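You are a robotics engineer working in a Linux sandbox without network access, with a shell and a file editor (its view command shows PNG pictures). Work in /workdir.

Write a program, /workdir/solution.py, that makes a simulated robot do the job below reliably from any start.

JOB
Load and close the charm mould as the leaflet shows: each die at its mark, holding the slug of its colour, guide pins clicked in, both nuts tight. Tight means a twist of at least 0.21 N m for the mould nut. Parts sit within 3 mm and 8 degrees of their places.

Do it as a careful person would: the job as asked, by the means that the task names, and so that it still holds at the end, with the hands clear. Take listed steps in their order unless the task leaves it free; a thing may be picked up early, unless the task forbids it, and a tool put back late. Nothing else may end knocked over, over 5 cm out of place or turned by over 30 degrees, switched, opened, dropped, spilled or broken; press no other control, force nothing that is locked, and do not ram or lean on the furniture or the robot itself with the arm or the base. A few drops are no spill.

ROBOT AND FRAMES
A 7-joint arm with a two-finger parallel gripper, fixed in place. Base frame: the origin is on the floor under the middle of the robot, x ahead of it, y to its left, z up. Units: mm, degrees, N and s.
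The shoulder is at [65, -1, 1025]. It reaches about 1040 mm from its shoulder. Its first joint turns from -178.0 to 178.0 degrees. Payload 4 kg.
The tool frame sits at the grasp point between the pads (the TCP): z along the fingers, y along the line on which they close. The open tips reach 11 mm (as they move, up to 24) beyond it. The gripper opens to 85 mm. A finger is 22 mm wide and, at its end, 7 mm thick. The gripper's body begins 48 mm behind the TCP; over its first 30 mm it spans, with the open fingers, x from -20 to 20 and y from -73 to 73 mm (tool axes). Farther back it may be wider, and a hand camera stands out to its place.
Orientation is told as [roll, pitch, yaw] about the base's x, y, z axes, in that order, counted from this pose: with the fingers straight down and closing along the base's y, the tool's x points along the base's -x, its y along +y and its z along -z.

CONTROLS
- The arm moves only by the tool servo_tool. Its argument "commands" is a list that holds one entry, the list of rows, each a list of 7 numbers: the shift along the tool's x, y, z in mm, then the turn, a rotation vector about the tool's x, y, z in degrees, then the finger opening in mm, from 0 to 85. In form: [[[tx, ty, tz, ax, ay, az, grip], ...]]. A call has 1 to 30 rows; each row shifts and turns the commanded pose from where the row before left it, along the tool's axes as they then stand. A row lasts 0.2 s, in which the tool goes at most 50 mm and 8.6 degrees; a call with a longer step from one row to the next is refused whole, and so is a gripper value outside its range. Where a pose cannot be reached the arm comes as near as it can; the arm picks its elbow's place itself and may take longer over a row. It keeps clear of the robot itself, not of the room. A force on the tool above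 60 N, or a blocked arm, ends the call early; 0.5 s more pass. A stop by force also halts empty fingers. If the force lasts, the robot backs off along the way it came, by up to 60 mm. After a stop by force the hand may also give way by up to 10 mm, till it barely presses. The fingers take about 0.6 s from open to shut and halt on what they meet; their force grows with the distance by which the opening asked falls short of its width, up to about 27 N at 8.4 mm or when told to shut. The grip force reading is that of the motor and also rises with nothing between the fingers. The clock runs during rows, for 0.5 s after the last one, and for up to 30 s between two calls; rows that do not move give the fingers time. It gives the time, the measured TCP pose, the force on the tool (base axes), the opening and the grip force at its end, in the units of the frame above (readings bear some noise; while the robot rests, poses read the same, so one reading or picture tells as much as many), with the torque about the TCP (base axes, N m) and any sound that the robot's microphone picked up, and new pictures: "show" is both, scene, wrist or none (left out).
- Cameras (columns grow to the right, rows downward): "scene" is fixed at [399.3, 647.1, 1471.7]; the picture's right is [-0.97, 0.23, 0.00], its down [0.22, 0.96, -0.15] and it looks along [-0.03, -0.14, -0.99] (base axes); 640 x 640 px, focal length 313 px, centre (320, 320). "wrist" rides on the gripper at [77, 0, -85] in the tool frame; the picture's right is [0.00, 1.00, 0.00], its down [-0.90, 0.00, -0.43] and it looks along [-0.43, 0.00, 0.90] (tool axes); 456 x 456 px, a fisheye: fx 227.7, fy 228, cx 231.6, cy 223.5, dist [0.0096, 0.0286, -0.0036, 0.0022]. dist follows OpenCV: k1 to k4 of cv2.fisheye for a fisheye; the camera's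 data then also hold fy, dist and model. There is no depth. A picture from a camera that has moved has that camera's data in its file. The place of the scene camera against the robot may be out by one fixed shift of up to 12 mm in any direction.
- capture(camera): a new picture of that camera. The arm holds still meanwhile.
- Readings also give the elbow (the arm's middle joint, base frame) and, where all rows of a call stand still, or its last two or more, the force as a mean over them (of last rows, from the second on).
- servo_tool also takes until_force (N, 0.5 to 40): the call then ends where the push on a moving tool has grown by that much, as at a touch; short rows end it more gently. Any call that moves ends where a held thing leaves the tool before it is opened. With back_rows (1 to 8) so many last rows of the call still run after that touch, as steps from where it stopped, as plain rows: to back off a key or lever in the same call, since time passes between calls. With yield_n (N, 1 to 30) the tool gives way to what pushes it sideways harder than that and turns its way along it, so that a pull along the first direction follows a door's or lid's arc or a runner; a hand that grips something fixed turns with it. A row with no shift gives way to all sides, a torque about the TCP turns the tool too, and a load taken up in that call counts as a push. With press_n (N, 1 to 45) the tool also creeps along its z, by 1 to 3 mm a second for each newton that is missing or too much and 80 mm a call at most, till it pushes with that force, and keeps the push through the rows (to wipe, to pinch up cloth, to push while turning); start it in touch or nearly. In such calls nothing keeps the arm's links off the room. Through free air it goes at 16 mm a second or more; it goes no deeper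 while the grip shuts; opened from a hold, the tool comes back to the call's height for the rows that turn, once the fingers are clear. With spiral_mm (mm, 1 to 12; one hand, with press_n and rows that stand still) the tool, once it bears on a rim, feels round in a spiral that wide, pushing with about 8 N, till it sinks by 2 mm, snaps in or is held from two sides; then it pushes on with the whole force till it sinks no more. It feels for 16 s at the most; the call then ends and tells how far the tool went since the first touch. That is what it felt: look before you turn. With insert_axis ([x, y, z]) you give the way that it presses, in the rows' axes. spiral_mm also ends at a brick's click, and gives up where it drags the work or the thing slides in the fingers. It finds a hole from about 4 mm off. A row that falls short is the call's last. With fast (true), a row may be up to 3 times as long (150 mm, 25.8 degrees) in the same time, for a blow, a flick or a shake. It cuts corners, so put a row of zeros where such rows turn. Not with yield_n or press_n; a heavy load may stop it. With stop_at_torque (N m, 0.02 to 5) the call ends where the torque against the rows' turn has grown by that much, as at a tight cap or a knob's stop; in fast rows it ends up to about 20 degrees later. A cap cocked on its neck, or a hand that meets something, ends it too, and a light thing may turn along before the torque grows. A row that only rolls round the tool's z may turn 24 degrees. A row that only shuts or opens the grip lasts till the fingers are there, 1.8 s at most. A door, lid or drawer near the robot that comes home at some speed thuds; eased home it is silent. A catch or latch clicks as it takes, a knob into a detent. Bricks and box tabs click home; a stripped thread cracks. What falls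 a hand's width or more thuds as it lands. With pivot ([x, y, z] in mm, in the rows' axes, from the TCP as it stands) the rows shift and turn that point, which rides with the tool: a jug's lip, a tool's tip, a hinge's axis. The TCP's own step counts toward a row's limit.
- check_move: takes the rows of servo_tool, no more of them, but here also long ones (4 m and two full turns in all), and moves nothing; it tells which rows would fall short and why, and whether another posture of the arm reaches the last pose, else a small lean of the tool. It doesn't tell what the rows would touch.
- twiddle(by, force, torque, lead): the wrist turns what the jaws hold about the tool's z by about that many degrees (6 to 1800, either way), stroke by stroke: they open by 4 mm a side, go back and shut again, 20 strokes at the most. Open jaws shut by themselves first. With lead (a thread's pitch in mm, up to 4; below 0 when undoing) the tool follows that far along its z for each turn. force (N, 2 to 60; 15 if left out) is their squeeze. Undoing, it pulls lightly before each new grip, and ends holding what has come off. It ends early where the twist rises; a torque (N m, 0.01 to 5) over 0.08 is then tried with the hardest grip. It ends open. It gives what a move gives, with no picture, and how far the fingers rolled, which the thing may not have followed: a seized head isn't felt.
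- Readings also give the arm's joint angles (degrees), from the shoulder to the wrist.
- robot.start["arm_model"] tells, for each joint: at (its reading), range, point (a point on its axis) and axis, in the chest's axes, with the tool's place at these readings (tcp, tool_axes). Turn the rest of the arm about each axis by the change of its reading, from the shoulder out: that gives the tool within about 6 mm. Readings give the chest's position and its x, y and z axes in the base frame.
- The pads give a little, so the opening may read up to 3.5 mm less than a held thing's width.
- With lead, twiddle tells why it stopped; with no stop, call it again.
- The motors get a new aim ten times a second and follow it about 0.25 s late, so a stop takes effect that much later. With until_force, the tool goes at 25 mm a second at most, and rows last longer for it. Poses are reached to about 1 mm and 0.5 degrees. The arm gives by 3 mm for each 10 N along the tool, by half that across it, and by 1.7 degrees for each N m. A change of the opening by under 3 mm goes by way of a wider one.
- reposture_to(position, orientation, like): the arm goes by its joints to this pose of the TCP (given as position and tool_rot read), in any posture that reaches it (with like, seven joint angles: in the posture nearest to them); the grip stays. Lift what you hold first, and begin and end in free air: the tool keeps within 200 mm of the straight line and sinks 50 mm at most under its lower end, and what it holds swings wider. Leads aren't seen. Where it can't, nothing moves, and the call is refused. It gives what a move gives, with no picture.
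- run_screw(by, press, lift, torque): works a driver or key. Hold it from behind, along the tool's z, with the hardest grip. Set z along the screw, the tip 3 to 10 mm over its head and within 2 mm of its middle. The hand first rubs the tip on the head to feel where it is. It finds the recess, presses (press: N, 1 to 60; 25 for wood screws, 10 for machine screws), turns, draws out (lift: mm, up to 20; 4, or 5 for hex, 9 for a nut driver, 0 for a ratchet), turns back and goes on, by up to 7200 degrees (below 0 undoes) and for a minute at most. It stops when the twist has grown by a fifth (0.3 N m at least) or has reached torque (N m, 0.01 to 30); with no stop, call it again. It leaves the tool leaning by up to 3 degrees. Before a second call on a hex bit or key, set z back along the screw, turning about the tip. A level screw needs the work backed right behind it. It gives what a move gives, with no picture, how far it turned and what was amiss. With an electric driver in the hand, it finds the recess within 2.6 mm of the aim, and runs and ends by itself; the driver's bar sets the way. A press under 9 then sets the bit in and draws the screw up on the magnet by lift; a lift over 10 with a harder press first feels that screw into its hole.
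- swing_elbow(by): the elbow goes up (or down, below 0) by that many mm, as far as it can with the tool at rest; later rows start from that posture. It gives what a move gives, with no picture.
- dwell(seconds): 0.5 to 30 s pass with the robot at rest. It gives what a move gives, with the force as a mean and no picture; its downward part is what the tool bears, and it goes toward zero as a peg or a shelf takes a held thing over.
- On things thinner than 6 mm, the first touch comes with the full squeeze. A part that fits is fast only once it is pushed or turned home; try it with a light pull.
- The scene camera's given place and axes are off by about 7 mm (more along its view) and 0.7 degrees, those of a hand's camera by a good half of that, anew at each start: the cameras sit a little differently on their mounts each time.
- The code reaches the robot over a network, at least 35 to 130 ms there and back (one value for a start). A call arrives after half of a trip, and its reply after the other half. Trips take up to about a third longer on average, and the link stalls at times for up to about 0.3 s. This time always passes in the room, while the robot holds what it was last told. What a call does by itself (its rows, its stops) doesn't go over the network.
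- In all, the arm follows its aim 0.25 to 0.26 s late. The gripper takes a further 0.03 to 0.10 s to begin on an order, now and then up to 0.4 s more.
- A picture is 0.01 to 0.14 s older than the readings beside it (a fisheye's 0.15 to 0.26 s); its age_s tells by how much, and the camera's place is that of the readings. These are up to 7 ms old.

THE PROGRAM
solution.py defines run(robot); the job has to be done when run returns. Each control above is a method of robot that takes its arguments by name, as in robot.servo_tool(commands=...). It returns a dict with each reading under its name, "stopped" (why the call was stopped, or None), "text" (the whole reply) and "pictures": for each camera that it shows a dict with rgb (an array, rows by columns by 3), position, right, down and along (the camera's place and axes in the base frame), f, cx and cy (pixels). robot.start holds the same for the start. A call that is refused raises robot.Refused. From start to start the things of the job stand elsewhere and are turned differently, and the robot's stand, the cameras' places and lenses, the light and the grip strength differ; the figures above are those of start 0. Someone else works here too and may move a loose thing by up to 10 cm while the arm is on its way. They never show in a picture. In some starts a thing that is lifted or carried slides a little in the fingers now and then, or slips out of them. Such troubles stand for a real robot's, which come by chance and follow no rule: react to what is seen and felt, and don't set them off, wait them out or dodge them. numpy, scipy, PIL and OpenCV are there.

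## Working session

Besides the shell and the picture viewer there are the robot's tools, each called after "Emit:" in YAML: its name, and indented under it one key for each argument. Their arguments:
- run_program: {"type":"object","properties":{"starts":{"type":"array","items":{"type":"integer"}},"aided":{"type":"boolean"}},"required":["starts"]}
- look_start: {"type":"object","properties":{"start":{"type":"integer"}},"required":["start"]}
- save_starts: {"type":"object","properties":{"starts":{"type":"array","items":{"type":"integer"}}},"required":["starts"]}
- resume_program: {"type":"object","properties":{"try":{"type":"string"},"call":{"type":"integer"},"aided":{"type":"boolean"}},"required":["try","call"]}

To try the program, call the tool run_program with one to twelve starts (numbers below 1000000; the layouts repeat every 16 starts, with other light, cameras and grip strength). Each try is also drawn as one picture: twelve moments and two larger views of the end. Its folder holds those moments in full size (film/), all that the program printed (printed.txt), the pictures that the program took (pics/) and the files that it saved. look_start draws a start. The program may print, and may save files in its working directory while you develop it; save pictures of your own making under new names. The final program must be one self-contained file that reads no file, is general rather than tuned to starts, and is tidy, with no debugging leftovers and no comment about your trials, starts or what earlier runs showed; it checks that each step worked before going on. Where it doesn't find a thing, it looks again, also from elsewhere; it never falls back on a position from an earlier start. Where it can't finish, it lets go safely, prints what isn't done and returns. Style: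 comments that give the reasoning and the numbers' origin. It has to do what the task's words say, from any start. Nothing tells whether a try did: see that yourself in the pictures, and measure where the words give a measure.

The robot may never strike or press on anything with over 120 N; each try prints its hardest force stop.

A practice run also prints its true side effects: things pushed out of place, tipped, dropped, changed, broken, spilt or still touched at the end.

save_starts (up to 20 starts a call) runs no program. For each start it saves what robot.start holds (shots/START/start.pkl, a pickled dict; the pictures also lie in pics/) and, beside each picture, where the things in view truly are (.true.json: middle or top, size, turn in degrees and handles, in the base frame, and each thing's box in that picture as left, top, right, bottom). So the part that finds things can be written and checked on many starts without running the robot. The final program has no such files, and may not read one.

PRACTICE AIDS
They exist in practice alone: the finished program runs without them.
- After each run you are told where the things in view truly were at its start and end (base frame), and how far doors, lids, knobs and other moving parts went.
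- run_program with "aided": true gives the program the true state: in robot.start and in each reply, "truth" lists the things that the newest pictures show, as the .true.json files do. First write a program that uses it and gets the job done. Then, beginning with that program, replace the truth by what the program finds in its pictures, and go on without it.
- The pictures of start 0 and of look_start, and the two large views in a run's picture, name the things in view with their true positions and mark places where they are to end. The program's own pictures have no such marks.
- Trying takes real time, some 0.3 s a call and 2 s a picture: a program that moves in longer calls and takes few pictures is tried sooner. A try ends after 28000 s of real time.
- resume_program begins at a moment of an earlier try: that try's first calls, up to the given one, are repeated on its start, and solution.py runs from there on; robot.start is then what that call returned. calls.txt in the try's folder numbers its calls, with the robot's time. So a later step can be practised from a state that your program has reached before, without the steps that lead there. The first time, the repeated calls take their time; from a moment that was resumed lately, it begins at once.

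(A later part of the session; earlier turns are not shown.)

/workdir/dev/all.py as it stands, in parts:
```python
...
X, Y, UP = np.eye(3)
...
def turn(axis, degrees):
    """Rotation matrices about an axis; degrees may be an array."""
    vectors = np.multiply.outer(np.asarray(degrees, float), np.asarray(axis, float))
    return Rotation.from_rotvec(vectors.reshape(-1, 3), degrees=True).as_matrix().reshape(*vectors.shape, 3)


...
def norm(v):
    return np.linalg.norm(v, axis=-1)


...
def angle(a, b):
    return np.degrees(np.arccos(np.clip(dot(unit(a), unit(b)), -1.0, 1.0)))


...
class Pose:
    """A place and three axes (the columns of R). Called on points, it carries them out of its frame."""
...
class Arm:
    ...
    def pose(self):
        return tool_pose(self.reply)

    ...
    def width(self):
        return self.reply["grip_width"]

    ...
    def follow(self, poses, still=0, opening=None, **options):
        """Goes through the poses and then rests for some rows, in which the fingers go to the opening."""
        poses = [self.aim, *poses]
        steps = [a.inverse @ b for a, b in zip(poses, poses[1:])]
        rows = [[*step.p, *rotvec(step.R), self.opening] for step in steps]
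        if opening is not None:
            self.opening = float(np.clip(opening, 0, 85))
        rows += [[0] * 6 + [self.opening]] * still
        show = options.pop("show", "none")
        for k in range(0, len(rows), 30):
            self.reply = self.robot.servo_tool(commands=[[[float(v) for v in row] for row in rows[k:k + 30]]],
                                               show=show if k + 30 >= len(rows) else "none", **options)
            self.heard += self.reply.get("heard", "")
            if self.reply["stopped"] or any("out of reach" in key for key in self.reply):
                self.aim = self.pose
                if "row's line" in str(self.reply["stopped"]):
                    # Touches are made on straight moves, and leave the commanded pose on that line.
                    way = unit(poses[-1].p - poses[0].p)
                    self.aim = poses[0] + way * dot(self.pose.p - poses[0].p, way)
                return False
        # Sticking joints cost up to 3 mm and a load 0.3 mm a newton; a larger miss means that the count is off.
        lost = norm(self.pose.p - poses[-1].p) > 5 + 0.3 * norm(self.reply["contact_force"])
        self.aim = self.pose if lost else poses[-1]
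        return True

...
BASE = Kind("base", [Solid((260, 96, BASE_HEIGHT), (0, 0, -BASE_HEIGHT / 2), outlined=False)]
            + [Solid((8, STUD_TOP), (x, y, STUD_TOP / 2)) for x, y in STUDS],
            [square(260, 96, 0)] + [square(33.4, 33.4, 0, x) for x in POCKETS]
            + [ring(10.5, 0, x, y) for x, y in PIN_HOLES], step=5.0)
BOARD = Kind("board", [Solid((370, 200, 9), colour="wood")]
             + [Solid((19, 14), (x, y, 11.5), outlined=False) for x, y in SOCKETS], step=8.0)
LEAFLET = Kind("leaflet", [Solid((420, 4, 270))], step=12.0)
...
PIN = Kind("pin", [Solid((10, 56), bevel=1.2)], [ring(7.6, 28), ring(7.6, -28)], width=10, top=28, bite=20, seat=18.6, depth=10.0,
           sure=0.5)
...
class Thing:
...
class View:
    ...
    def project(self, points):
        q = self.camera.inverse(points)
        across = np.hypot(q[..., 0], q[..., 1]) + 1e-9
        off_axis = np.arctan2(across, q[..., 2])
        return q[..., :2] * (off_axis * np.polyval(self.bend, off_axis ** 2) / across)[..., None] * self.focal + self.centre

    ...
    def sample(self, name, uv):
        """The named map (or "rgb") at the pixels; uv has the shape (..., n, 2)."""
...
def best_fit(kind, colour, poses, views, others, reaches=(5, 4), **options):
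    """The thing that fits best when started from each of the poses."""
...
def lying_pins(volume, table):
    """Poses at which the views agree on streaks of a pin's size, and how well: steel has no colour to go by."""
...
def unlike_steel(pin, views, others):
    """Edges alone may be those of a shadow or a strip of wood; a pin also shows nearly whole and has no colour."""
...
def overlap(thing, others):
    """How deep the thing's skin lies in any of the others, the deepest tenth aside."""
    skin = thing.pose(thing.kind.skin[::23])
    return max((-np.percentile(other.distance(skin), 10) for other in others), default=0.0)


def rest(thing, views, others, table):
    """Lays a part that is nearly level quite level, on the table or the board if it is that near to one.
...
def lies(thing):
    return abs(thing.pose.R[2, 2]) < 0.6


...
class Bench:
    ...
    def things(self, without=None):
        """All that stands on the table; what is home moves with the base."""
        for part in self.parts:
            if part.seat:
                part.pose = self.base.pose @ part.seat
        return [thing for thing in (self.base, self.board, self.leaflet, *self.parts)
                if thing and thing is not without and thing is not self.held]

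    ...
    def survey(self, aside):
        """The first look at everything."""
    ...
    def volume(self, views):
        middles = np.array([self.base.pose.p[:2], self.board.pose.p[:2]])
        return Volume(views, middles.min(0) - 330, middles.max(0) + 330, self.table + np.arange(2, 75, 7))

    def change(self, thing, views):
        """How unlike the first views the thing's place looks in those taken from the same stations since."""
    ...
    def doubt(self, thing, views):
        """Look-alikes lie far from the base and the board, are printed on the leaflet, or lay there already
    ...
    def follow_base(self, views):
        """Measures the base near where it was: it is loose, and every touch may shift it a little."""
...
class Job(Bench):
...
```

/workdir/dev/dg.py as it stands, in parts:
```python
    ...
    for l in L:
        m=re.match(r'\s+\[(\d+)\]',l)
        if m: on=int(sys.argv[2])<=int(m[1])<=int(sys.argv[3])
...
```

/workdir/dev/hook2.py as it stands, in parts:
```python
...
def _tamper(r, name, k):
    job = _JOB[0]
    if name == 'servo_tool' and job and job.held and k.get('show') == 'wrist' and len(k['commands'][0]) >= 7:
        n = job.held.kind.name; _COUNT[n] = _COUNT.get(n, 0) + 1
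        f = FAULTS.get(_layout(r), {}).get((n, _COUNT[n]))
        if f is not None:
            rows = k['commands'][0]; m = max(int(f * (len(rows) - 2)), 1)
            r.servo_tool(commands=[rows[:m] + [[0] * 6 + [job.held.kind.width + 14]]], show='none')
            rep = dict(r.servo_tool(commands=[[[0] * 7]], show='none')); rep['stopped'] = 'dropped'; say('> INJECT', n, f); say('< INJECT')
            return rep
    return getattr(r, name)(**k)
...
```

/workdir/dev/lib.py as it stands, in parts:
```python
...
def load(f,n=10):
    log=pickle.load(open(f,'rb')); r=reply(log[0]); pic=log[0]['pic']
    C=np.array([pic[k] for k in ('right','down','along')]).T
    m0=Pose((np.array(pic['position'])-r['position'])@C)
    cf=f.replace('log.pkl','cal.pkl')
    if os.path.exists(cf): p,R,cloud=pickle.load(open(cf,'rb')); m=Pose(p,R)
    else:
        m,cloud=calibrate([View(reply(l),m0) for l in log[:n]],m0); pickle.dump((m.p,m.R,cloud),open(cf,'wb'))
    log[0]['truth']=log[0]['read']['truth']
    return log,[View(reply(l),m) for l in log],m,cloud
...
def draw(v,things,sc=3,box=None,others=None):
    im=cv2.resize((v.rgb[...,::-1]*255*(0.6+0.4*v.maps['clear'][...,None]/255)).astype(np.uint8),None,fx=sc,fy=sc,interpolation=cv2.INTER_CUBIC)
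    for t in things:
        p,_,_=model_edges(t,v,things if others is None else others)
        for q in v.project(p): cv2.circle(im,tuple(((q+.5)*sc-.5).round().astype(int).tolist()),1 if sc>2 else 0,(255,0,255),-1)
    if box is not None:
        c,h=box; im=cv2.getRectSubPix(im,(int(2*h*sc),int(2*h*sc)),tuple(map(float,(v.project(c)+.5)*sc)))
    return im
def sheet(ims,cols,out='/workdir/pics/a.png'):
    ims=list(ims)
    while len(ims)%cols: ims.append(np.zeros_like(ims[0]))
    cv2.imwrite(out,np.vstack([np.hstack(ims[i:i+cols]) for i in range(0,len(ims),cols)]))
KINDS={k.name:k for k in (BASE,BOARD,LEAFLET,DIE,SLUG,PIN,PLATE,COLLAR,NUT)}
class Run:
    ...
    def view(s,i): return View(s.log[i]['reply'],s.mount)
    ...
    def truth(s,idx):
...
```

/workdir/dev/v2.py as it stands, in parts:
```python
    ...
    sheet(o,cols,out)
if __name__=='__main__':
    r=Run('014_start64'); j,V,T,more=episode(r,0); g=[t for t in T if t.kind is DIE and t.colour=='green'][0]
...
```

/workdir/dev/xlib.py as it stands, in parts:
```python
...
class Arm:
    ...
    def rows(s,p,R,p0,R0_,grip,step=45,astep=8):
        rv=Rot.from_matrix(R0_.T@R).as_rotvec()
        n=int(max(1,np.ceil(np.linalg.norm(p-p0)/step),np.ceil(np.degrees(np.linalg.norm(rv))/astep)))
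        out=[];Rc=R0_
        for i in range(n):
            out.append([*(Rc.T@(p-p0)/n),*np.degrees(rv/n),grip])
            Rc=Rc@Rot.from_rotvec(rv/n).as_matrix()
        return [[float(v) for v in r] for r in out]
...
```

View /workdir/pics/a.png

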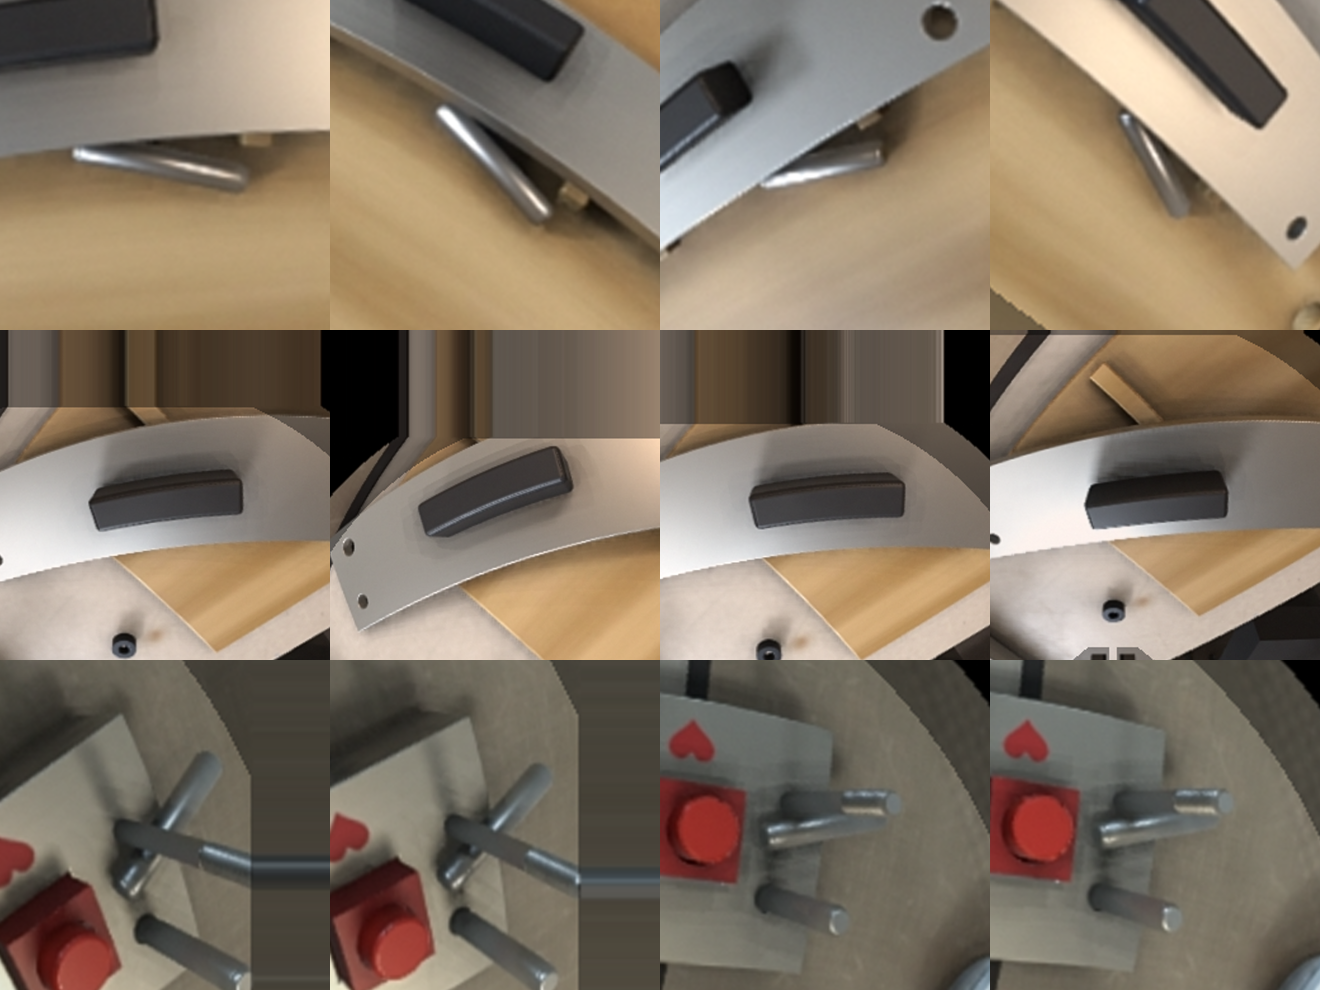

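```bash
cd /workdir/dev; cat > w19.py <<'EOF'
from lib import *
for d in sorted(glob.glob('/workdir/runs/01[3-9]_start*/log.pkl')):
    name=d.split('/')[-2]; r=Run(name); L=open(d.replace('log.pkl','dbg.txt')).read().split('\n')
    held=None; call=0; inj=False
    for l in L:
        m=__import__('re').match(r'\s+\[(\d+)\]',l)
        if m: call=int(m[1])
        if l.startswith('> fetch'): held=' '.join(l.split()[2:-2]); c0=call; inj=False; seen=False
        if l.startswith('> INJECT'): inj=True
        if held and not seen and l.startswith('> free_hand'):
            seen=True
            ws=[(i,r.log[i]['reply']['grip_width']) for i in range(c0+1,call+1) if r.log[i]['call']!='state']
            K=KINDS[held.split()[-1]]
            got=[i for i,w in ws if abs(w-K.width)<3.5]
            if got and ws[-1][1]<K.width-4 and r.log[call]['args'].get('commands',[[[0]*7]])[0][-1][-1]==0:
                rep=r.log[call]['reply']; p=np.array(rep['position']); prev=np.array(r.log[got[-1]]['reply']['position'])
                nxt=[i for i in r.pics if i>call][:12]; T=[t for t in r.truth(nxt) if t.kind is K]
                T0=[t for t in r.truth([i for i in r.pics if i<=c0+2][-25:]) if t.kind is K]
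                new=[t for t in T if all(norm(t.pose.p-o.pose.p)>3 for o in T0)]
                print(name,held,'INJ' if inj else 'real','call',call,'-',call-got[0],'hand',p.round(),'from',prev.round(),'rest',[(t.pose.p.round(),t.tilt,round(norm((t.pose.p-p)[:2]))) for t in new],str(rep['stopped'])[:25],len(r.log[call]['args']['commands'][0]))
EOF
python3 w19.py; python3 dg.py 016_start108 | cut -c1-150 | tail -22;  python3 dg.py 016_start103 | cut -c1-190 | tail -32
```

```text
014_start66 nut real call 425 - 192 hand [276. 781. 888.] from [278. 776. 879.] rest [(array([274., 782., 857.]), 0, 2), (array([134., 604., 851.]), 0, 227)] stopped in row 12: the he 12
014_start69 yellow slug INJ call 122 - 3 hand [181. 665. 874.] from [398. 388. 873.] rest [(array([200., 634., 787.]), 180, 36), (array([171., 568., 787.]), 180, 97)] dropped 14
014_start69 pin INJ call 217 - 4 hand [390. 553. 904.] from [554. 370. 901.] rest [(array([386., 560., 835.]), 0, 8), (array([225., 741., 870.]), 0, 250)] dropped 16
014_start69 nut real call 312 - 9 hand [349. 461. 872.] from [426. 300. 870.] rest [(array([417., 320., 794.]), 0, 156), (array([207., 774., 884.]), 1, 344)] stopped in row 7: the hel 17
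014_start72 plate real call 170 - 3 hand [389. 397. 891.] from [519. 323. 876.] rest [(array([470., 353., 803.]), 0, 92), (array([313., 441., 881.]), 0, 88)] stopped in row 9: the hel 14
014_start78 yellow die INJ call 59 - 3 hand [274. 454. 875.] from [315. 361. 874.] rest [(array([261., 457., 817.]), 0, 13), (array([247., 500., 817.]), 0, 53)] dropped 8
014_start78 yellow die real call 85 - 3 hand [240. 528. 874.] from [261. 456. 876.] rest [(array([247., 500., 817.]), 0, 29)] stopped in row 11: the he 11
014_start78 blue die real call 137 - 3 hand [247. 455. 879.] from [413. 176. 876.] rest [(array([325., 321., 800.]), 0, 155), (array([229., 483., 853.]), 1, 34)] stopped in row 11: the he 12
014_start78 pin INJ call 258 - 3 hand [510. 243. 899.] from [603. 196. 899.] rest [(array([481., 262., 794.]), 90, 35)] dropped 16
015_start81 blue die INJ call 54 - 3 hand [373. 375. 875.] from [416. 238. 874.] rest [(array([376., 383., 800.]), 0, 9), (array([303., 609., 853.]), 0, 244)] dropped 13
015_start81 plate INJ call 181 - 3 hand [425. 422. 880.] from [449. 391. 875.] rest [(array([425., 422., 803.]), 0, 0), (array([352., 511., 882.]), 0, 115)] dropped 14
015_start82 pin real call 154 - 15 hand [295. 752. 879.] from [296. 752. 862.] rest [(array([296., 755., 826.]), 3, 3)] None 1
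015_start82 nut real call 252 - 8 hand [432. 455. 869.] from [520. 286. 866.] rest [(array([504., 320., 794.]), 0, 153), (array([273., 782., 886.]), 0, 364)] stopped in row 7: the hel 18
015_start91 yellow slug INJ call 123 - 3 hand [275. 406. 870.] from [388. 272. 868.] rest [(array([234., 442., 787.]), 180, 55), (array([184., 512., 857.]), 180, 140)] dropped 11
015_start91 blue slug real call 156 - 2 hand [278. 382. 870.] from [279. 382. 843.] rest [(array([139., 493., 852.]), 0, 178)] None 2
015_start91 collar INJ call 245 - 3 hand [464. 374. 871.] from [568. 278. 865.] rest [(array([443., 520., 786.]), 0, 147), (array([259., 561., 887.]), 0, 278)] dropped 14
015_start94 pin INJ call 152 - 3 hand [512. 246. 899.] from [604. 198. 898.] rest [(array([484., 273., 794.]), 90, 39), (array([196., 402., 910.]), 179, 353)] dropped 16
015_start94 pin real call 191 - 19 hand [198. 401. 885.] from [176. 407. 844.] rest [(array([197., 424., 811.]), 90, 23)] None 2
016_start100 yellow die INJ call 42 - 3 hand [142. 477. 878.] from [154. 339. 877.] rest [(array([144., 475., 817.]), 0, 2), (array([134., 598., 851.]), 1, 122)] dropped 10
016_start100 nut INJ call 237 - 8 hand [193. 408. 887.] from [297. 182. 867.] rest [(array([186., 427., 785.]), 180, 20), (array([ 73., 668., 886.]), 180, 286)] dropped 17
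016_start103 pin INJ call 158 - 3 hand [509. 446. 904.] from [590. 329. 904.] rest [(array([526., 492., 785.]), 89, 49), (array([326., 429., 847.]), 90, 184)] dropped 16
016_start103 pin real call 217 - 10 hand [316. 717. 856.] from [323. 720. 864.] rest [(array([300., 774., 812.]), 90, 59)] stopped in row 3: the hel 3
016_start103 pin real call 329 - 9 hand [113. 602. 874.] from [112. 602. 909.] rest [] None 2
016_start106 red slug INJ call 80 - 3 hand [297. 406. 874.] from [386. 345. 872.] rest [(array([328., 380., 796.]), 0, 40), (array([108., 536., 849.]), 1, 230)] dropped 12
016_start106 plate INJ call 206 - 3 hand [406. 392. 877.] from [484. 357. 873.] rest [(array([401., 398., 801.]), 8, 8)] dropped 16
016_start108 green die INJ call 69 - 3 hand [397. 521. 876.] from [442. 282. 875.] rest [(array([396., 518., 791.]), 0, 3), (array([357., 451., 791.]), 0, 81)] dropped 12
016_start108 collar INJ call 221 - 3 hand [297. 408. 881.] from [316. 383. 866.] rest [(array([-319.,   34.,    5.]), 180, 721)] dropped 7
016_start99 blue slug INJ call 106 - 3 hand [337. 537. 876.] from [383. 488. 873.] rest [(array([311., 468., 787.]), 180, 74), (array([269., 609., 854.]), 179, 100)] dropped 7
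016_start99 pin real call 160 - 3 hand [403. 468. 901.] from [622. 298. 901.] rest [(array([512., 401., 794.]), 90, 128)] stopped in row 10: the he 19
 stock [395.66 516.78 790.37] 1 @86 15
 fetch green die @102 lean 0 short 1.0 off 0.8 0.7 0.7
 fetch red slug @115 lean 0 short 1.2 off 1.0 0.6 0.4
 fetch yellow slug @129 lean 0 short 1.2 off 0.8 0.8 0.6
 fetch blue slug @142 lean 0 short 1.2 off 0.9 2.1 0.1
 fetch green slug @156 lean 0 short 1.2 off 0.6 2.0 0.1
 fetch pin @170 lean 1 short 5.2 off 0.4 0.0 0.7
 fetch pin @185 lean 12 short 5.3 off 0.6 -1.0 1.0
 fetch plate @200 lean 0 short -0.2 off 1.3 -0.2 0.2
 fetch collar @214 lean 0
 INJECT collar 0.3 
 stock [297.13 408.36 790.37] 0 @223 15
 fetch collar @251 lean 0 short 0.8 off 1.0 0.5 0.1
 fetch collar @265 SETBACK the collar is not where it was 
 stock [554.9 464.18 790.37] 0 @268 14 
 stock [402.47 585.69 790.37] 1 @298 14 
 stock [-53.04 613.96 790.37] 2 @331 14 
 stock [401.08 740.86 790.37] 3 @362 14 
 stock [327.8 799.68 790.37] 4 @394 14 
 stock [243.45 550.33 790.37] 5 @424 14 
 stock [352.31 725.08 790.37] 6 @454 14 
END die[-72, 1, 3]t0 slu[-72, 1, 17]t0 die[-24, 1, 3]t0 slu[-24, 1, 17]t0 die[24, 1, 3]t0 slu[25, 2, 17]t0 die[72, 1, 4]t0 slu[72, 0, 17]t0 pla[-1, 0,
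 stock [438.38 389.41 785.05] 0 @20 15
 fetch red die @38 lean 10 short 0.7 off 0.3 0.5 0.8
 fetch yellow die @56 lean 11 short 2.2 off 0.6 1.5 1.2
 fetch blue die @70 lean 0 short 1.2 off 0.2 0.4 1.0
 fetch green die @84 lean 12 short 1.8 off 0.2 0.5 0.9
 fetch red slug @98 lean 12 short 1.3 off 1.2 1.7 0.1
 fetch yellow slug @111 lean 12 short 1.3 off 0.9 0.7 0.2
 fetch blue slug @123 lean 0 short 0.9 off 1.2 1.5 0.6
 fetch green slug @137 lean 0 short 1.4 off 0.8 1.2 0.2
 fetch pin @151 lean 22
 INJECT pin 0.3 
 stock [509.64 454.63 790.77] 0 @160 15
 fetch pin @175 SETBACK the pin had to be set aside first 
 stock [328.48 430.45 790.77] 1 @189 15
 fetch pin @204 lean 22 SETBACK the pin slipped out 
 stock [304.01 735.36 790.77] 2 @219 15
 fetch pin @249 SETBACK the arm was stopped: stopped in row 2: the force on the tool changed by as much as was asked; the commanded pose now lies on the row's line, as far along as the tool 
 stock [284.2 910.42 790.77] 3 @254 
 stock [175.74 802.83 790.77] 4 @257 14
 fetch pin @288 lean 22 short 5.5 off 0.6 -0.3 0.4 
 stock [310.86 743.34 790.77] 0 @303 15
 fetch pin @320 lean 32 
 stock [135.27 603.55 790.77] 1 @331 14 
 stock [192.51 601.81 790.77] 2 @362 14 
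 stock [175.44 674.55 790.77] 3 @392 15
 fetch pin @414 SETBACK the arm was stopped: stopped in row 2: the force on the tool changed by as much as was asked; the commanded pose now lies on the row's line, as far along as the tool 
 stock [181.03 685.46 790.77] 4 @420 15
 fetch pin @443 SETBACK the arm was stopped: stopped in row 2: the force on the tool changed by as much as was asked; the commanded pose now lies on the row's line, as far along as the tool 
 stock [182.22 684.89 790.77] 5 @449 15
 fetch pin @464 SETBACK the pin is not where it was 
 stock [275.1 880.22 790.77] 6 @467 
END die[-72, 0, 4]t0 slu[-71, -1, 18]t0 die[-24, -1, 3]t0 slu[-24, -1, 17]t0 die[23, 0, 3]t0 slu[24, 0, 17]t0 die[72, -1, 3]t0 slu[73, 0, 17]t0 pla[10, 306, 9]t0 col[-30, 518, -20]t1 col[213
```

```bash
cd /workdir/dev; python3 dg.py 016_start103 175 218 | cut -c1-190 | grep -v -E "^ (base|board|leaflet|plate|nut|collar) 0" | sed -n '1,16p;32,80p'; python3 dg.py 016_start103 246 256 | cut -c1-190 | grep -v -E "^ (base|board|leaflet|plate|nut|collar) 0"; python3 dg.py 016_start103 318 331 | cut -c1-190 | grep -v -E "^ (base|board|leaflet|plate|nut|collar) 0";  python3 dg.py 016_start103 412 419 | cut -c1-190 | grep -v -E "^ (base|board|leaflet|plate|nut|collar) 0"
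```

```text
 [175] 434.9 30 [524.9,492.1,865.1] [-0.1,-0.3,91.9] F [-0.1,-0.6,0.1] w 18.1 
 [176] 435.7 1 [524.8,492.2,865.1] [-0.1,-0.3,92.0] F [0.01,-0.08,0.17] w 18.1 PIC
 hover pin 0.59 moved [ 1.08 -0.08 -0. ] err[1.2 0.3 0.7] tilt 90/89
 [177] 437.2 4 [527.3,492.0,822.5] [0.0,-0.2,93.8] F [-1.1,0.1,-0.5] w 18.1 
 [178] 438.8 2 {uf5} [526.6,492.2,806.0] [0.0,-0.2,93.9] F [-0.9,0.0,0.5] w 18.1 
 [179] 439.8 1 [526.6,492.3,806.2] [0.0,-0.2,93.9] F [-0.23,-0.13,-0.02] w 9.5 
 [180] 441.1 3 [526.5,492.2,830.6] [0.0,-0.2,93.8] F [0.3,-0.1,-0.8] w 9.5 
 [181] 442.2 2 [527.4,491.2,867.6] [0.0,-0.2,93.8] F [-0.1,0.2,1.1] w 9.5 
 [182] 447.1 21 [326.1,429.2,868.2] [0.0,0.4,-120.0] F [-0.09,0.06,-0.21] w 9.5 PIC
 [183] 448.4 3 [326.5,430.5,833.2] [0.0,0.4,-120.0] F [-0.3,-1.0,-0.1] w 9.5 
 [184] 449.5 2 [327.5,430.1,832.3] [0.0,0.4,-120.0] F [0.1,0.1,-0.7] w 9.5 
 [185] 451.4 6 {uf3.5} [327.1,430.2,814.5] [0.0,0.4,-120.0] F [-0.3,-0.2,0.5] w 9.5 {STOP6 f} 
 [186] 452.4 1 [328.3,430.0,814.4] [0.0,0.4,-120.0] F [-0.1,-0.37,-0.15] w 17.4 
 [187] 454.3 6 [328.4,430.3,863.7] [0.0,0.4,-120.0] F [-0.08,0.01,0.46] w 17.4 PIC
< put_down cpu 0.35 
< fetch SETBACK the pin had to be set aside first
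< stock cpu 22.72 15
 pin 0.81 err[ 0.5 0.2 -0.6] tilt 1/0
 pin 0.64 err[0.3 0.6 0.7] tilt 90/90
 [204] 523.1 13 [339.6,454.5,867.2] [2.5,-22.3,-119.9] F [-0.21,0.0,-0.04] w 20.9 PIC
 hover pin 0.59 moved [ 0.2 0.87 -0.01] err[0.5 1.5 0.7] tilt 90/90
 [205] 524.4 3 [340.8,454.6,834.3] [2.4,-22.2,-121.9] F [0.2,0.2,-1.1] w 20.9 
 [206] 525.9 2 {uf5} [340.9,454.7,817.8] [2.4,-22.1,-121.9] F [0.3,0.3,0.7] w 20.9 
 [207] 527.0 1 [340.9,454.7,817.9] [2.4,-22.1,-121.9] F [-0.11,-0.02,0.16] w 9.8 
 [208] 528.2 3 [340.4,455.1,841.4] [2.3,-22.1,-121.9] F [-0.6,0.3,-0.3] w 9.8 
< fetch cpu 2.27 lean 22
 [209] 529.4 2 [340.5,455.9,870.1] [2.3,-22.1,-121.9] F [0.3,-0.1,-1.3] w 9.8 
 [210] 533.2 16 [323.6,720.1,899.6] [-0.4,68.1,-56.6] F [-0.02,0.24,-0.37] w 9.8 PIC
 grip pin [-0.05 -0.04 -0.05] [-0. 0. 0.] err[ 0.6 -1.6 1.9] tilt 0/179
 [211] 534.9 4 [322.1,719.4,869.5] [-0.4,68.1,-56.7] F [0.04,0.21,-0.58] w 9.8 PIC
 [212] 536.1 2 [322.0,720.7,863.5] [0.5,68.0,-55.8] F [-0.5,0.8,2.0] w 9.8 
 [213] 537.1 2 [322.8,719.5,863.8] [0.4,67.9,-55.9] F [-0.1,-0.4,1.4] w 9.8 
 [214] 538.4 4 {uf3.5} [323.0,719.2,863.8] [0.5,67.9,-55.8] F [-0.2,0.2,1.9] w 9.8 {STOP3 f} 
 [215] 539.6 3 {press_n: 6} [323.2,719.7,863.6] [0.5,68.2,-55.7] F [-0.16,-1.16,3.56] w 9.8 
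 [216] 540.8 4 {uf3.5} [323.3,719.9,863.8] [0.5,67.9,-55.7] F [-0.1,0.4,0.7] w 9.8 {STOP3 f} 
 [217] 546.9 3 {press_n: 6,spiral_mm: 4} [316.4,716.9,855.9] [0.3,67.9,-55.8] F [0.2,-0.28,5.02] w 0.2 {went: [-6.8,-2.2,-7.7],STOP3 the held thing left th} 
< lower SETBACK the pin slipped out
 [218] 548.2 3 [316.6,716.8,907.6] [0.4,67.8,-55.7] F [-0.6,0.3,-0.1] w 0.2 
< free_hand cpu 0.0 
 [246] 674.3 8 [298.7,762.3,910.5] [0.3,25.1,-79.8] F [-0.01,-0.02,0.17] w 5.9 PIC
 [247] 675.8 3 [284.1,770.6,904.0] [0.3,25.1,-79.8] F [-0.51,0.02,0.0] w 5.9 PIC
< stock cpu 64.3 15
 pin 0.83 err[ 0.6 0.7 -0.7] tilt 1/0
 pin 0.55 err[-32.2 147. -14.6] tilt 90/90
 [249] 702.1 1 [284.0,770.5,907.5] [0.3,25.2,-79.8] F [-0.3,-0.4,0.9] w 5.9 
 [250] 706.6 19 [278.5,892.7,871.0] [-39.2,-17.3,149.0] F [-0.03,0.16,0.19] w 20.9 PIC
 hover pin 0.68 moved [ 0.22 -0.14 0. ] err[-32. 146.8 -14.6] tilt 90/90
 [251] 707.9 3 [278.1,893.1,837.5] [-39.4,-17.3,148.6] F [-0.3,-0.3,-0.6] w 20.9 
 [252] 709.8 2 {uf5} [280.9,894.4,824.9] [-39.9,-17.5,148.6] F [0.4,-0.2,1.6] w 20.9 {STOP2 f} 
< fetch SETBACK the arm was stopped: stopped in row 2: the force on the tool changed by as much as was asked; the commanded pose now lies on the rows line,as far along as the tool got
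 [253] 711.6 5 [280.1,896.4,910.9] [-39.7,-17.5,148.7] F [0.1,-0.7,0.2] w 20.9 
< free_hand cpu 0.01 
 [255] 715.6 15 [170.8,794.1,868.2] [-0.2,24.7,-120.0] F [0.02,-0.15,0.02] w 5.9 PIC
 [256] 716.9 2 [170.7,795.8,905.4] [-0.2,24.6,-120.0] F [0.0,-1.1,-1.2] w 5.9 
< free_hand cpu 0.0 
 [318] 959.9 8 [283.1,621.6,923.0] [0.0,0.4,-40.0] F [0.08,0.13,0.26] w 7.0 PIC
< stock cpu 20.83 15
 pin 0.67 err[-113.8 80.6 -19.5] tilt 90/90
 [320] 979.6 repos [282.9,621.6,922.6] [-0.2,0.5,-39.8] F [-0.2,0.6,0.1] w 7.0 
 [321] 982.1 9 [198.7,829.2,896.4] [25.3,19.7,-36.2] F [-0.48,0.42,-0.36] w 20.8 PIC
 hover pin 0.62 moved [2.12 0.36 0. ] err[-111.7 80.9 -19.5] tilt 90/90
 [322] 983.8 5 [201.4,829.5,833.6] [25.3,19.7,-36.1] F [-0.7,1.1,-0.4] w 20.8 
 [323] 985.4 2 {uf5} [201.2,829.1,814.5] [25.3,19.7,-36.1] F [-0.4,1.0,-0.2] w 20.8 
 [324] 991.1 1 [201.9,829.1,817.4] [25.3,20.2,-36.4] F [-0.05,0.05,2.56] w 7.1 
 [325] 992.3 3 [202.0,829.0,839.2] [25.1,20.0,-36.5] F [-0.7,0.4,-0.2] w 7.1 
< fetch cpu 1.0 lean 32
 [326] 994.1 5 [202.0,829.1,955.6] [24.8,19.8,-36.6] F [0.1,0.0,-1.5] w 7.1 
 [327] 997.6 14 [112.1,602.4,909.0] [0.3,-68.2,3.3] F [-0.15,-0.38,-0.39] w 7.1 PIC
 grip pin [-0. 0.06 0.01] [ 0. 0. -0.] err[-172.6 -134.8 56.2] tilt 0/0
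 [328] 999.2 4 [112.9,602.1,874.7] [2.0,-69.2,1.6] F [-1.9,-2.3,15.2] w 5.6 
 [329] 1000.4 2 [112.8,602.1,873.8] [2.8,-69.7,0.7] F [-3.0,-3.2,23.4] w 5.6 
 [330] 1001.8 4 [113.9,601.9,935.4] [0.4,-68.2,3.0] F [-0.3,-0.8,-0.9] w 5.6 
< free_hand cpu 0.0 
 [412] 1358.6 14 [536.5,145.1,1092.7] [-0.3,-0.2,116.7] F [0.16,-0.37,-0.17] w 6.9 PIC
< stock cpu 50.91 15
 pin 0.52 err[-129.2 -57.4 -13.4] tilt 90/0
 [414] 1391.4 repos [536.7,144.9,1093.1] [-0.3,0.0,116.7] F [0.3,-0.2,0.2] w 6.9 
 [415] 1397.1 25 [180.9,685.0,878.1] [0.0,0.3,-71.4] F [-0.13,-0.58,-0.07] w 18.1 PIC
 hover pin 0.59 moved [ 0.97 -0.35 0. ] err[-128.2 -57.7 -13.4] tilt 90/0
 [416] 1398.4 3 [180.7,685.5,849.2] [-0.1,0.2,-69.6] F [0.2,-0.6,0.4] w 18.1 
 [417] 1399.5 2 [181.7,685.1,849.3] [-0.1,0.3,-69.6] F [0.4,-0.2,-0.6] w 18.1 
 [418] 1401.1 2 {uf5} [181.1,685.4,840.2] [-0.1,0.2,-69.6] F [0.6,1.1,1.3] w 18.1 {STOP2 f} 
< fetch SETBACK the arm was stopped: stopped in row 2: the force on the tool changed by as much as was asked; the commanded pose now lies on the rows line,as far along as the tool got
 [419] 1402.5 4 [182.7,685.8,905.0] [-0.1,0.3,-69.6] F [-0.2,0.5,0.0] w 18.1 
< free_hand cpu 0.01 
```

```bash
cd /workdir/dev; grep -c spiral /workdir/runs/01[456]*/dbg.txt | tr '\n' ' '; cat > w20.py <<'EOF'
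from v2 import *
def ep(r,a,b):
    class R: start=r.log[0]['reply']
    j=Job(R); j.mount=r.mount; j.table=r.table
    k=r.states.index(a); th=r.things(k); j.base,j.board=th[:2]; j.leaflet=th[2] if th[2].kind is LEAFLET else None; j.parts=[t for t in th if t.kind not in (BASE,BOARD,LEAFLET)]
    j.first_views=r.survey(); j.first_parts=[t for t in r.things(0) if t.kind not in (BASE,BOARD,LEAFLET) and t.score>t.kind.sure]
    idx=[i for i in r.pics if a<i<b]; V=[r.view(i) for i in idx]
    return j,V,r.truth(idx)
if __name__=='__main__':
  r=Run('016_start103'); print(r.states); rows=[]
  for a,b in ((219,248),(303,319),(392,413)):
    j,V,T=ep(r,a,b); p=np.array([300,774,812.])
    j.parts=[t for t in j.parts if t.seat or t.kind is not PIN or not lies(t) and norm(t.pose.p-p)>60]; j.follow_base(V)
    vol=j.volume(V); print(a,len(V),[(t.pose.p,t.tilt) for t in T if t.kind is PIN])
    st=sorted(lying_pins(vol,j.table),key=lambda e:j.doubt(Thing(PIN,e[1]),V)-e[0])
    for k,(m,pose) in enumerate(st):
        if k<8 or norm((pose.p-p)[:2])<20:
            t=best_fit(PIN,None,[pose @ Pose((0, 0, z), turn(X, yaw)) for z in (-4, 4) for yaw in (-4, 4)],V,j.things(),reaches=(5,5,4)); s=t.score; rest(t,V,j.things(),j.table)
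            print('  ',k,f'm {m:.2f}',pose.p.round(),t.pose.p.round(),f'tilt {angle(t.pose.R[:,2],UP):.0f} s {s:.2f}->{t.score:.2f} doubt {j.doubt(t,V):.2f} ch {j.change(t,V)} steel {unlike_steel(t,V,j.things()):.2f} ov {overlap(t,j.things()):.1f}')
            if norm((pose.p-p)[:2])<20 or t.score-j.doubt(t,V)>0.5:
                v=min([v for v in V if v.sample('clear',v.project(t.pose.p[None]))[0]>.99],key=lambda v:norm(v.camera.p-t.pose.p)); rows.append(draw(v,[t],3,(t.pose.p,50),others=j.things()))
  sheet(rows,4)
EOF
python3 w20.py
```

```text
/workdir/runs/014_start64/dbg.txt:0 /workdir/runs/014_start66/dbg.txt:5 /workdir/runs/014_start69/dbg.txt:4 /workdir/runs/014_start70/dbg.txt:2 /workdir/runs/014_start72/dbg.txt:3 /workdir/runs/014_start78/dbg.txt:3 /workdir/runs/015_start81/dbg.txt:1 /workdir/runs/015_start82/dbg.txt:3 /workdir/runs/015_start86/dbg.txt:0 /workdir/runs/015_start89/dbg.txt:7 /workdir/runs/015_start91/dbg.txt:2 /workdir/runs/015_start94/dbg.txt:2 /workdir/runs/016_start100/dbg.txt:0 /workdir/runs/016_start103/dbg.txt:2 /workdir/runs/016_start106/dbg.txt:0 /workdir/runs/016_start108/dbg.txt:0 /workdir/runs/016_start109/dbg.txt:1 /workdir/runs/016_start99/dbg.txt:0 [20, 36, 37, 160, 174, 189, 203, 219, 248, 254, 257, 287, 303, 319, 331, 360, 362, 390, 392, 413, 420, 442, 449, 463, 467, 471]
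219 19 [(array([300., 774., 812.]), 90), (array([551., 297., 817.]), 0)]
   0 m 0.87 [243. 895. 803.] [248. 890. 802.] tilt 80 s 0.49->0.49 doubt 0.01 ch None steel 0.00 ov -55.8
   1 m 0.87 [219. 869. 803.] [214. 875. 797.] tilt 90 s 0.51->0.50 doubt 0.03 ch None steel 0.00 ov -71.9
   2 m 0.74 [264. 923. 803.] [260. 926. 801.] tilt 80 s 0.60->0.60 doubt 0.03 ch None steel 0.00 ov -83.6
   3 m 0.68 [190. 851. 803.] [188. 855. 802.] tilt 90 s 0.55->0.57 doubt 0.04 ch None steel 0.05 ov -77.8
   4 m 0.63 [243. 842. 795.] [242. 840. 795.] tilt 90 s 0.52->0.54 doubt 0.00 ch None steel 0.00 ov -45.4
   5 m 0.62 [301. 775. 811.] [301. 773. 816.] tilt 90 s 0.55->0.50 doubt 0.15 ch 0.10930661112070084 steel 0.00 ov -4.7
   6 m 0.60 [270. 871. 795.] [266. 870. 795.] tilt 90 s 0.49->0.46 doubt 0.00 ch None steel 0.00 ov -50.5
   7 m 0.59 [268. 952. 795.] [273. 949. 795.] tilt 90 s 0.41->0.44 doubt 0.05 ch None steel 0.01 ov -106.6
303 10 [(array([300., 774., 812.]), 90), (array([311., 739., 825.]), 0)]
   0 m 0.71 [217. 872. 795.] [217. 872. 795.] tilt 90 s 0.63->0.60 doubt 0.03 ch None steel 0.03 ov -67.8
   1 m 0.62 [238. 847. 795.] [237. 839. 800.] tilt 90 s 0.49->0.48 doubt 0.00 ch None steel 0.00 ov -47.2
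   2 m 0.63 [242. 896. 795.] [242. 896. 794.] tilt 90 s 0.60->0.59 doubt 0.02 ch None steel 0.00 ov -64.8
   3 m 0.59 [251. 881. 811.] [245. 890. 804.] tilt 90 s 0.67->0.58 doubt 0.01 ch None steel 0.00 ov -58.3
   4 m 0.61 [190. 842. 803.] [183. 850. 797.] tilt 90 s 0.55->0.51 doubt 0.04 ch None steel 0.00 ov -77.7
   5 m 0.57 [194. 833. 811.] [200. 832. 811.] tilt 90 s 0.57->0.61 doubt 0.01 ch None steel 0.00 ov -53.8
   6 m 0.55 [262. 883. 786.] [267. 879. 792.] tilt 90 s 0.64->0.56 doubt 0.00 ch None steel 0.00 ov -54.6
   7 m 0.58 [185. 853. 795.] [186. 855. 792.] tilt 90 s 0.72->0.74 doubt 0.04 ch None steel 0.00 ov -78.9
   38 m 0.50 [301. 778. 811.] [300. 774. 812.] tilt 90 s 0.66->0.66 doubt 0.12 ch 0.11580975353717804 steel 0.00 ov -1.3
392 16 [(array([300., 774., 812.]), 90), (array([311., 739., 825.]), 0)]
   0 m 0.63 [130. 694. 811.] [124. 693. 810.] tilt 90 s 0.39->0.37 doubt 0.00 ch None steel 0.16 ov -24.9
   1 m 0.52 [138. 673. 811.] [140. 674. 808.] tilt 90 s 0.31->0.29 doubt -0.10 ch 0.38027331233024597 steel 0.00 ov -9.6
   2 m 0.50 [162. 625. 811.] [166. 626. 810.] tilt 90 s 0.44->0.40 doubt -0.10 ch 0.2938143014907837 steel 0.22 ov 4.6
   3 m 0.49 [172. 701. 811.] [171. 703. 812.] tilt 90 s 0.44->0.45 doubt -0.10 ch 0.24811182916164398 steel 0.00 ov -3.5
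   4 m 0.47 [ 55. 673. 786.] [ 61. 674. 788.] tilt 90 s 0.42->0.38 doubt -0.09 ch 0.4416389465332031 steel 0.00 ov -32.8
   5 m 0.43 [181. 679. 811.] [182. 681. 812.] tilt 90 s 0.48->0.44 doubt -0.10 ch 0.23490095138549805 steel 0.01 ov -1.5
   6 m 0.57 [220. 698. 811.] [217. 694. 810.] tilt 79 s 0.33->0.33 doubt -0.01 ch 0.14678256213665009 steel 0.20 ov 2.1
   7 m 0.59 [124. 824. 786.] [128. 824. 789.] tilt 90 s 0.33->0.34 doubt 0.07 ch None steel 0.00 ov -120.5
   33 m 0.44 [303. 779. 811.] [300. 773. 814.] tilt 90 s 0.66->0.55 doubt -0.00 ch 0.14051727950572968 steel 0.01 ov -3.2
```

View /workdir/pics/a.png

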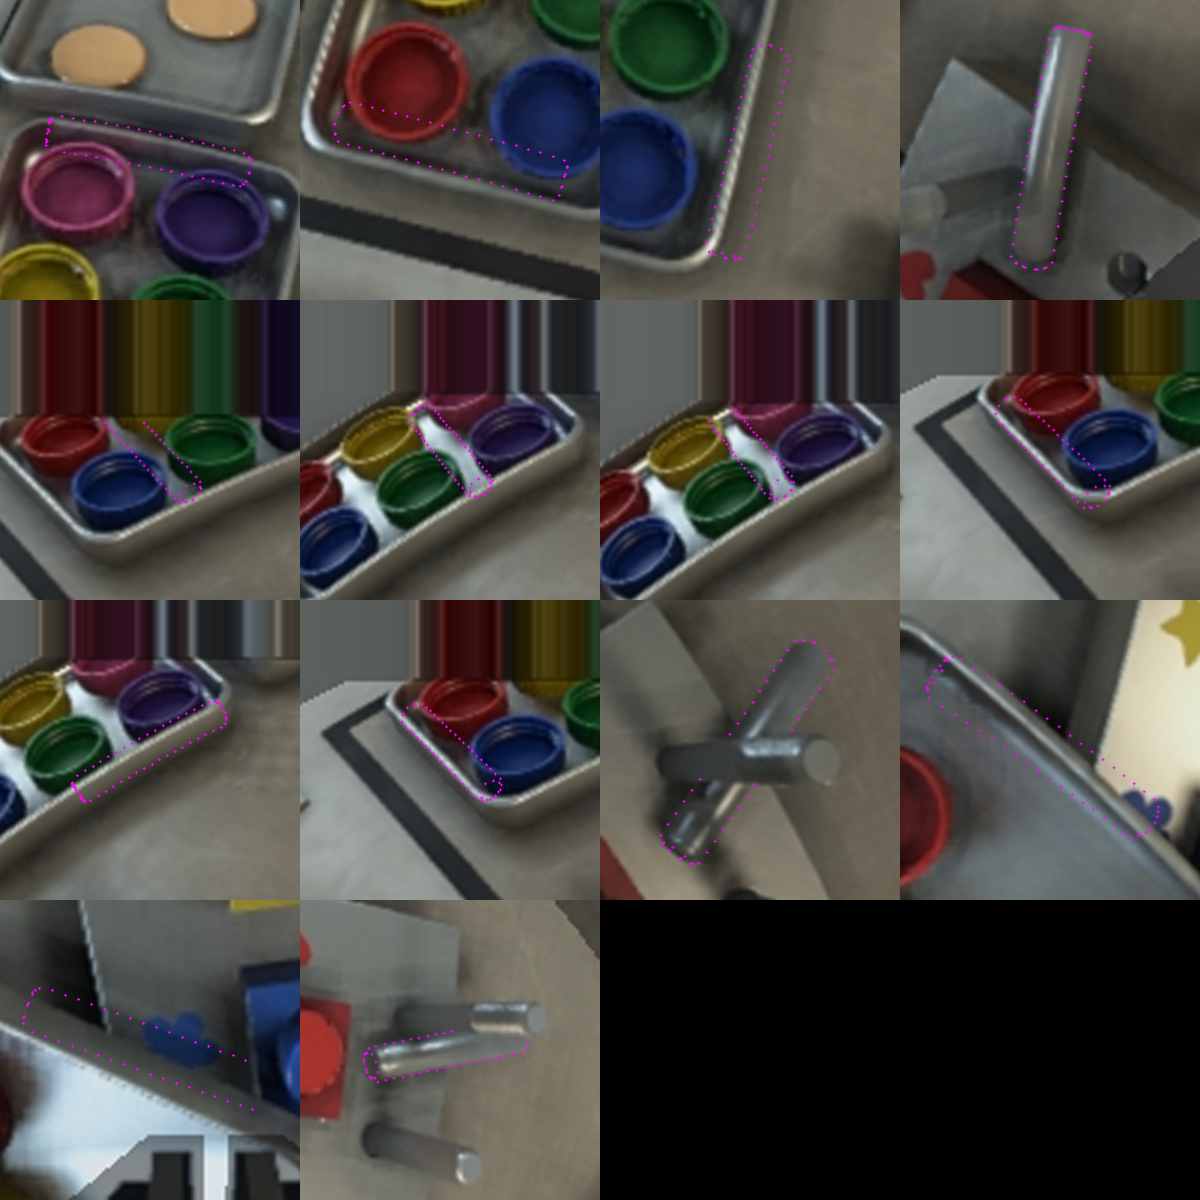

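```bash
cd /workdir/dev; python3 - <<'EOF'
from lib import *
r=Run('016_start108'); last=None
for i in r.pics:
    for t in r.log[i]['reply'].get('truth') or []:
        if 'tong' in t['name'] and (last is None or norm(np.array(t['centre'])-last)>3): last=np.array(t['centre']); print(i,t['name'],t['centre'],t.get('size'),r.log[i]['reply']['position'],r.log[i]['reply']['tool_rot'])
names={}
for i in r.pics:
    for t in r.log[i]['reply'].get('truth') or []:
        names.setdefault(t['name'],(t.get('centre') or t.get('top'),t.get('size')))
for k,v in names.items(): print(k,v)
EOF
grep -B4 -A3 spiral /workdir/runs/016_start109/dbg.txt | cut -c1-200;  python3 dg.py 016_start103 288 300 | cut -c1-190
```

```text
mould base ([320.0, 569.0, 822.0], [260.0, 96.0, 84.0])
heart die ([471.0, 215.0, 796.0], [32.0, 32.0, 23.0])
plastic slug ([469.0, 340.0, 796.0], [21.0, 20.0, 15.0])
star die ([396.0, 339.0, 800.0], [32.0, 32.0, 23.0])
flower die ([522.0, 187.0, 800.0], [32.0, 32.0, 23.0])
butterfly die ([442.0, 281.0, 800.0], [32.0, 32.0, 23.0])
pressure plate ([566.0, 362.0, 814.0], [256.0, 68.0, 30.0])
steel collar ([315.0, 384.0, 785.0], [20.0, 20.0, 10.0])
guide pin ([711.0, 238.0, 817.0], [10.0, 10.0, 56.0])
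mould nut ([550.0, 95.0, 785.0], [28.0, 28.0, 11.0])
> lower call 55
    [55] 144.0 servo 4 {'until_force': 3.5} [250.1, 631.7, 840.5] [-0.1, 0.4, -134.6] F [-0.1, -0.5, 0.2] T [-0.04, 0.02, -0.01] w 32.0 j3 -2.1 {'stopped in row 3': 'the force on the tool changed by a
    [56] 145.2 servo 3 {'press_n': 6} [250.1, 631.6, 840.3] [-0.3, 0.5, -134.5] F [-0.29, -1.99, 4.06] T [0.0, 0.06, 0.05] w 32.0 j3 -2.2  
    [57] 146.2 servo 4 {'until_force': 3.5} [250.1, 631.2, 839.3] [-0.1, 0.3, -134.6] F [0.0, -1.1, -0.4] T [-0.08, 0.02, 0.0] w 32.0 j3 -2.1 {'stopped in row 2': 'the force on the tool changed by as 
    [58] 152.2 servo 3 {'press_n': 6, 'spiral_mm': 4} [250.2, 629.8, 831.5] [-0.2, 1.2, -133.8] F [-0.44, -1.17, 4.36] T [-0.04, -0.01, 0.02] w 32.0 j3 -2.2 {'the tool went since the first touch': [0.
< lower cpu 0.03 short 1.0
    [59] 153.2 servo 1  [250.2, 629.8, 831.4] [-0.3, 1.2, -133.8] F [0.17, -0.13, 0.07] T [0.01, 0.02, 0.0] w 39.2 j3 -2.2  
    [60] 154.7 servo 5  [250.4, 630.2, 872.3] [-0.3, 1.2, -133.8] F [0.07, -0.21, 0.01] T [-0.01, -0.01, 0.02] w 39.2 j3 -2.3  PIC
 [288] 887.5 20 [549.8,294.2,895.4] [0.9,21.9,-134.9] F [-0.01,-0.27,0.07] w 20.6 PIC
 hover pin 0.61 moved [0.64 0.55 0. ] err[ 1.1 0.9 -0.6] tilt 1/0
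 [289] 888.6 2 [550.9,295.1,879.0] [0.9,21.9,-134.8] F [-0.6,-0.4,1.5] w 20.6 
 [290] 889.7 2 [549.5,295.4,879.2] [1.0,21.9,-134.8] F [0.8,0.4,-0.4] w 20.6 
 [291] 891.6 2 {uf5} [548.0,294.8,850.1] [0.9,21.9,-134.8] F [0.3,-0.3,0.3] w 20.6 
 [292] 892.7 1 [548.0,294.8,850.3] [0.9,21.9,-134.8] F [0.2,0.05,0.1] w 10.2 
 [293] 894.0 3 [547.0,296.7,874.1] [0.9,21.9,-134.9] F [0.1,1.0,-0.3] w 10.2 
< fetch cpu 3.65 lean 22
 [294] 895.1 2 [547.4,296.1,902.9] [0.9,21.9,-134.9] F [0.2,0.4,0.0] w 10.2 
 [295] 899.0 16 [310.0,733.9,900.6] [0.1,22.2,-101.6] F [-0.35,0.45,-0.07] w 10.2 PIC
 grip pin [-0.12 -0.08 -0.06] [-0. 0. -0.] err[ 0. 0.9 -1.3] tilt 0/0
 base 0.76 [-0.74 -0. 0. ] err[-0.9 0.8 0.8] tilt 0/0 yaw-0.5
 [296] 900.7 4 [310.2,734.2,877.2] [0.1,22.0,-101.6] F [-0.19,0.11,-0.41] w 10.2 PIC
 base 0.73 [-0.06 0.1 -0. ] err[-1. 0.9 0.8] tilt 0/0 yaw-0.5
 [297] 901.8 2 [310.2,734.4,870.6] [0.1,22.0,-101.6] F [-0.3,-0.3,-0.2] w 10.2 
 [298] 903.3 4 {uf3.5} [310.0,734.5,864.4] [0.1,22.1,-101.6] F [0.6,-0.3,-0.5] w 10.2 {STOP4 f} 
< lower cpu 0.01 short 5.5
 [299] 905.7 9 {uf16} [310.2,735.2,858.2] [0.2,22.5,-101.6] F [-0.7,-2.0,9.3] w 10.2 {heard: snap} 
 [300] 907.2 1 [310.1,735.1,858.0] [0.2,22.5,-101.6] F [0.06,0.43,0.35] w 17.5 
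```

```bash
cd /workdir/dev; ls /workdir/runs/016_start108/film/; python3 - <<'EOF'
from lib import *
import glob
f=sorted(glob.glob('/workdir/runs/016_start108/film/*'))
a=cv2.imread(f[0]); b=cv2.imread([x for x in f if 'wrist' not in x][-1]); print(a.shape,b.shape)
cv2.imwrite('/workdir/pics/a.png',np.hstack([cv2.resize(x,(800,800)) for x in (a,b)]))
r=Run('016_start108')
for i,l in enumerate(r.log):
    if l['call']!='state' and i>265 and norm(np.array(l['reply']['contact_force']))>2.2: print(i,l['reply']['position'],l['reply']['tool_rot'],l['reply']['contact_force'])
EOF
```

```text
00_0s.png
01_45s.png
02_116s.png
03_187s.png
04_266s.png
05_372s.png
06_520s.png
07_729s.png
08_1006s.png
09_1267s.png
10_1495s.png
11_1752s.png
(400, 640, 3) (400, 640, 3)
```

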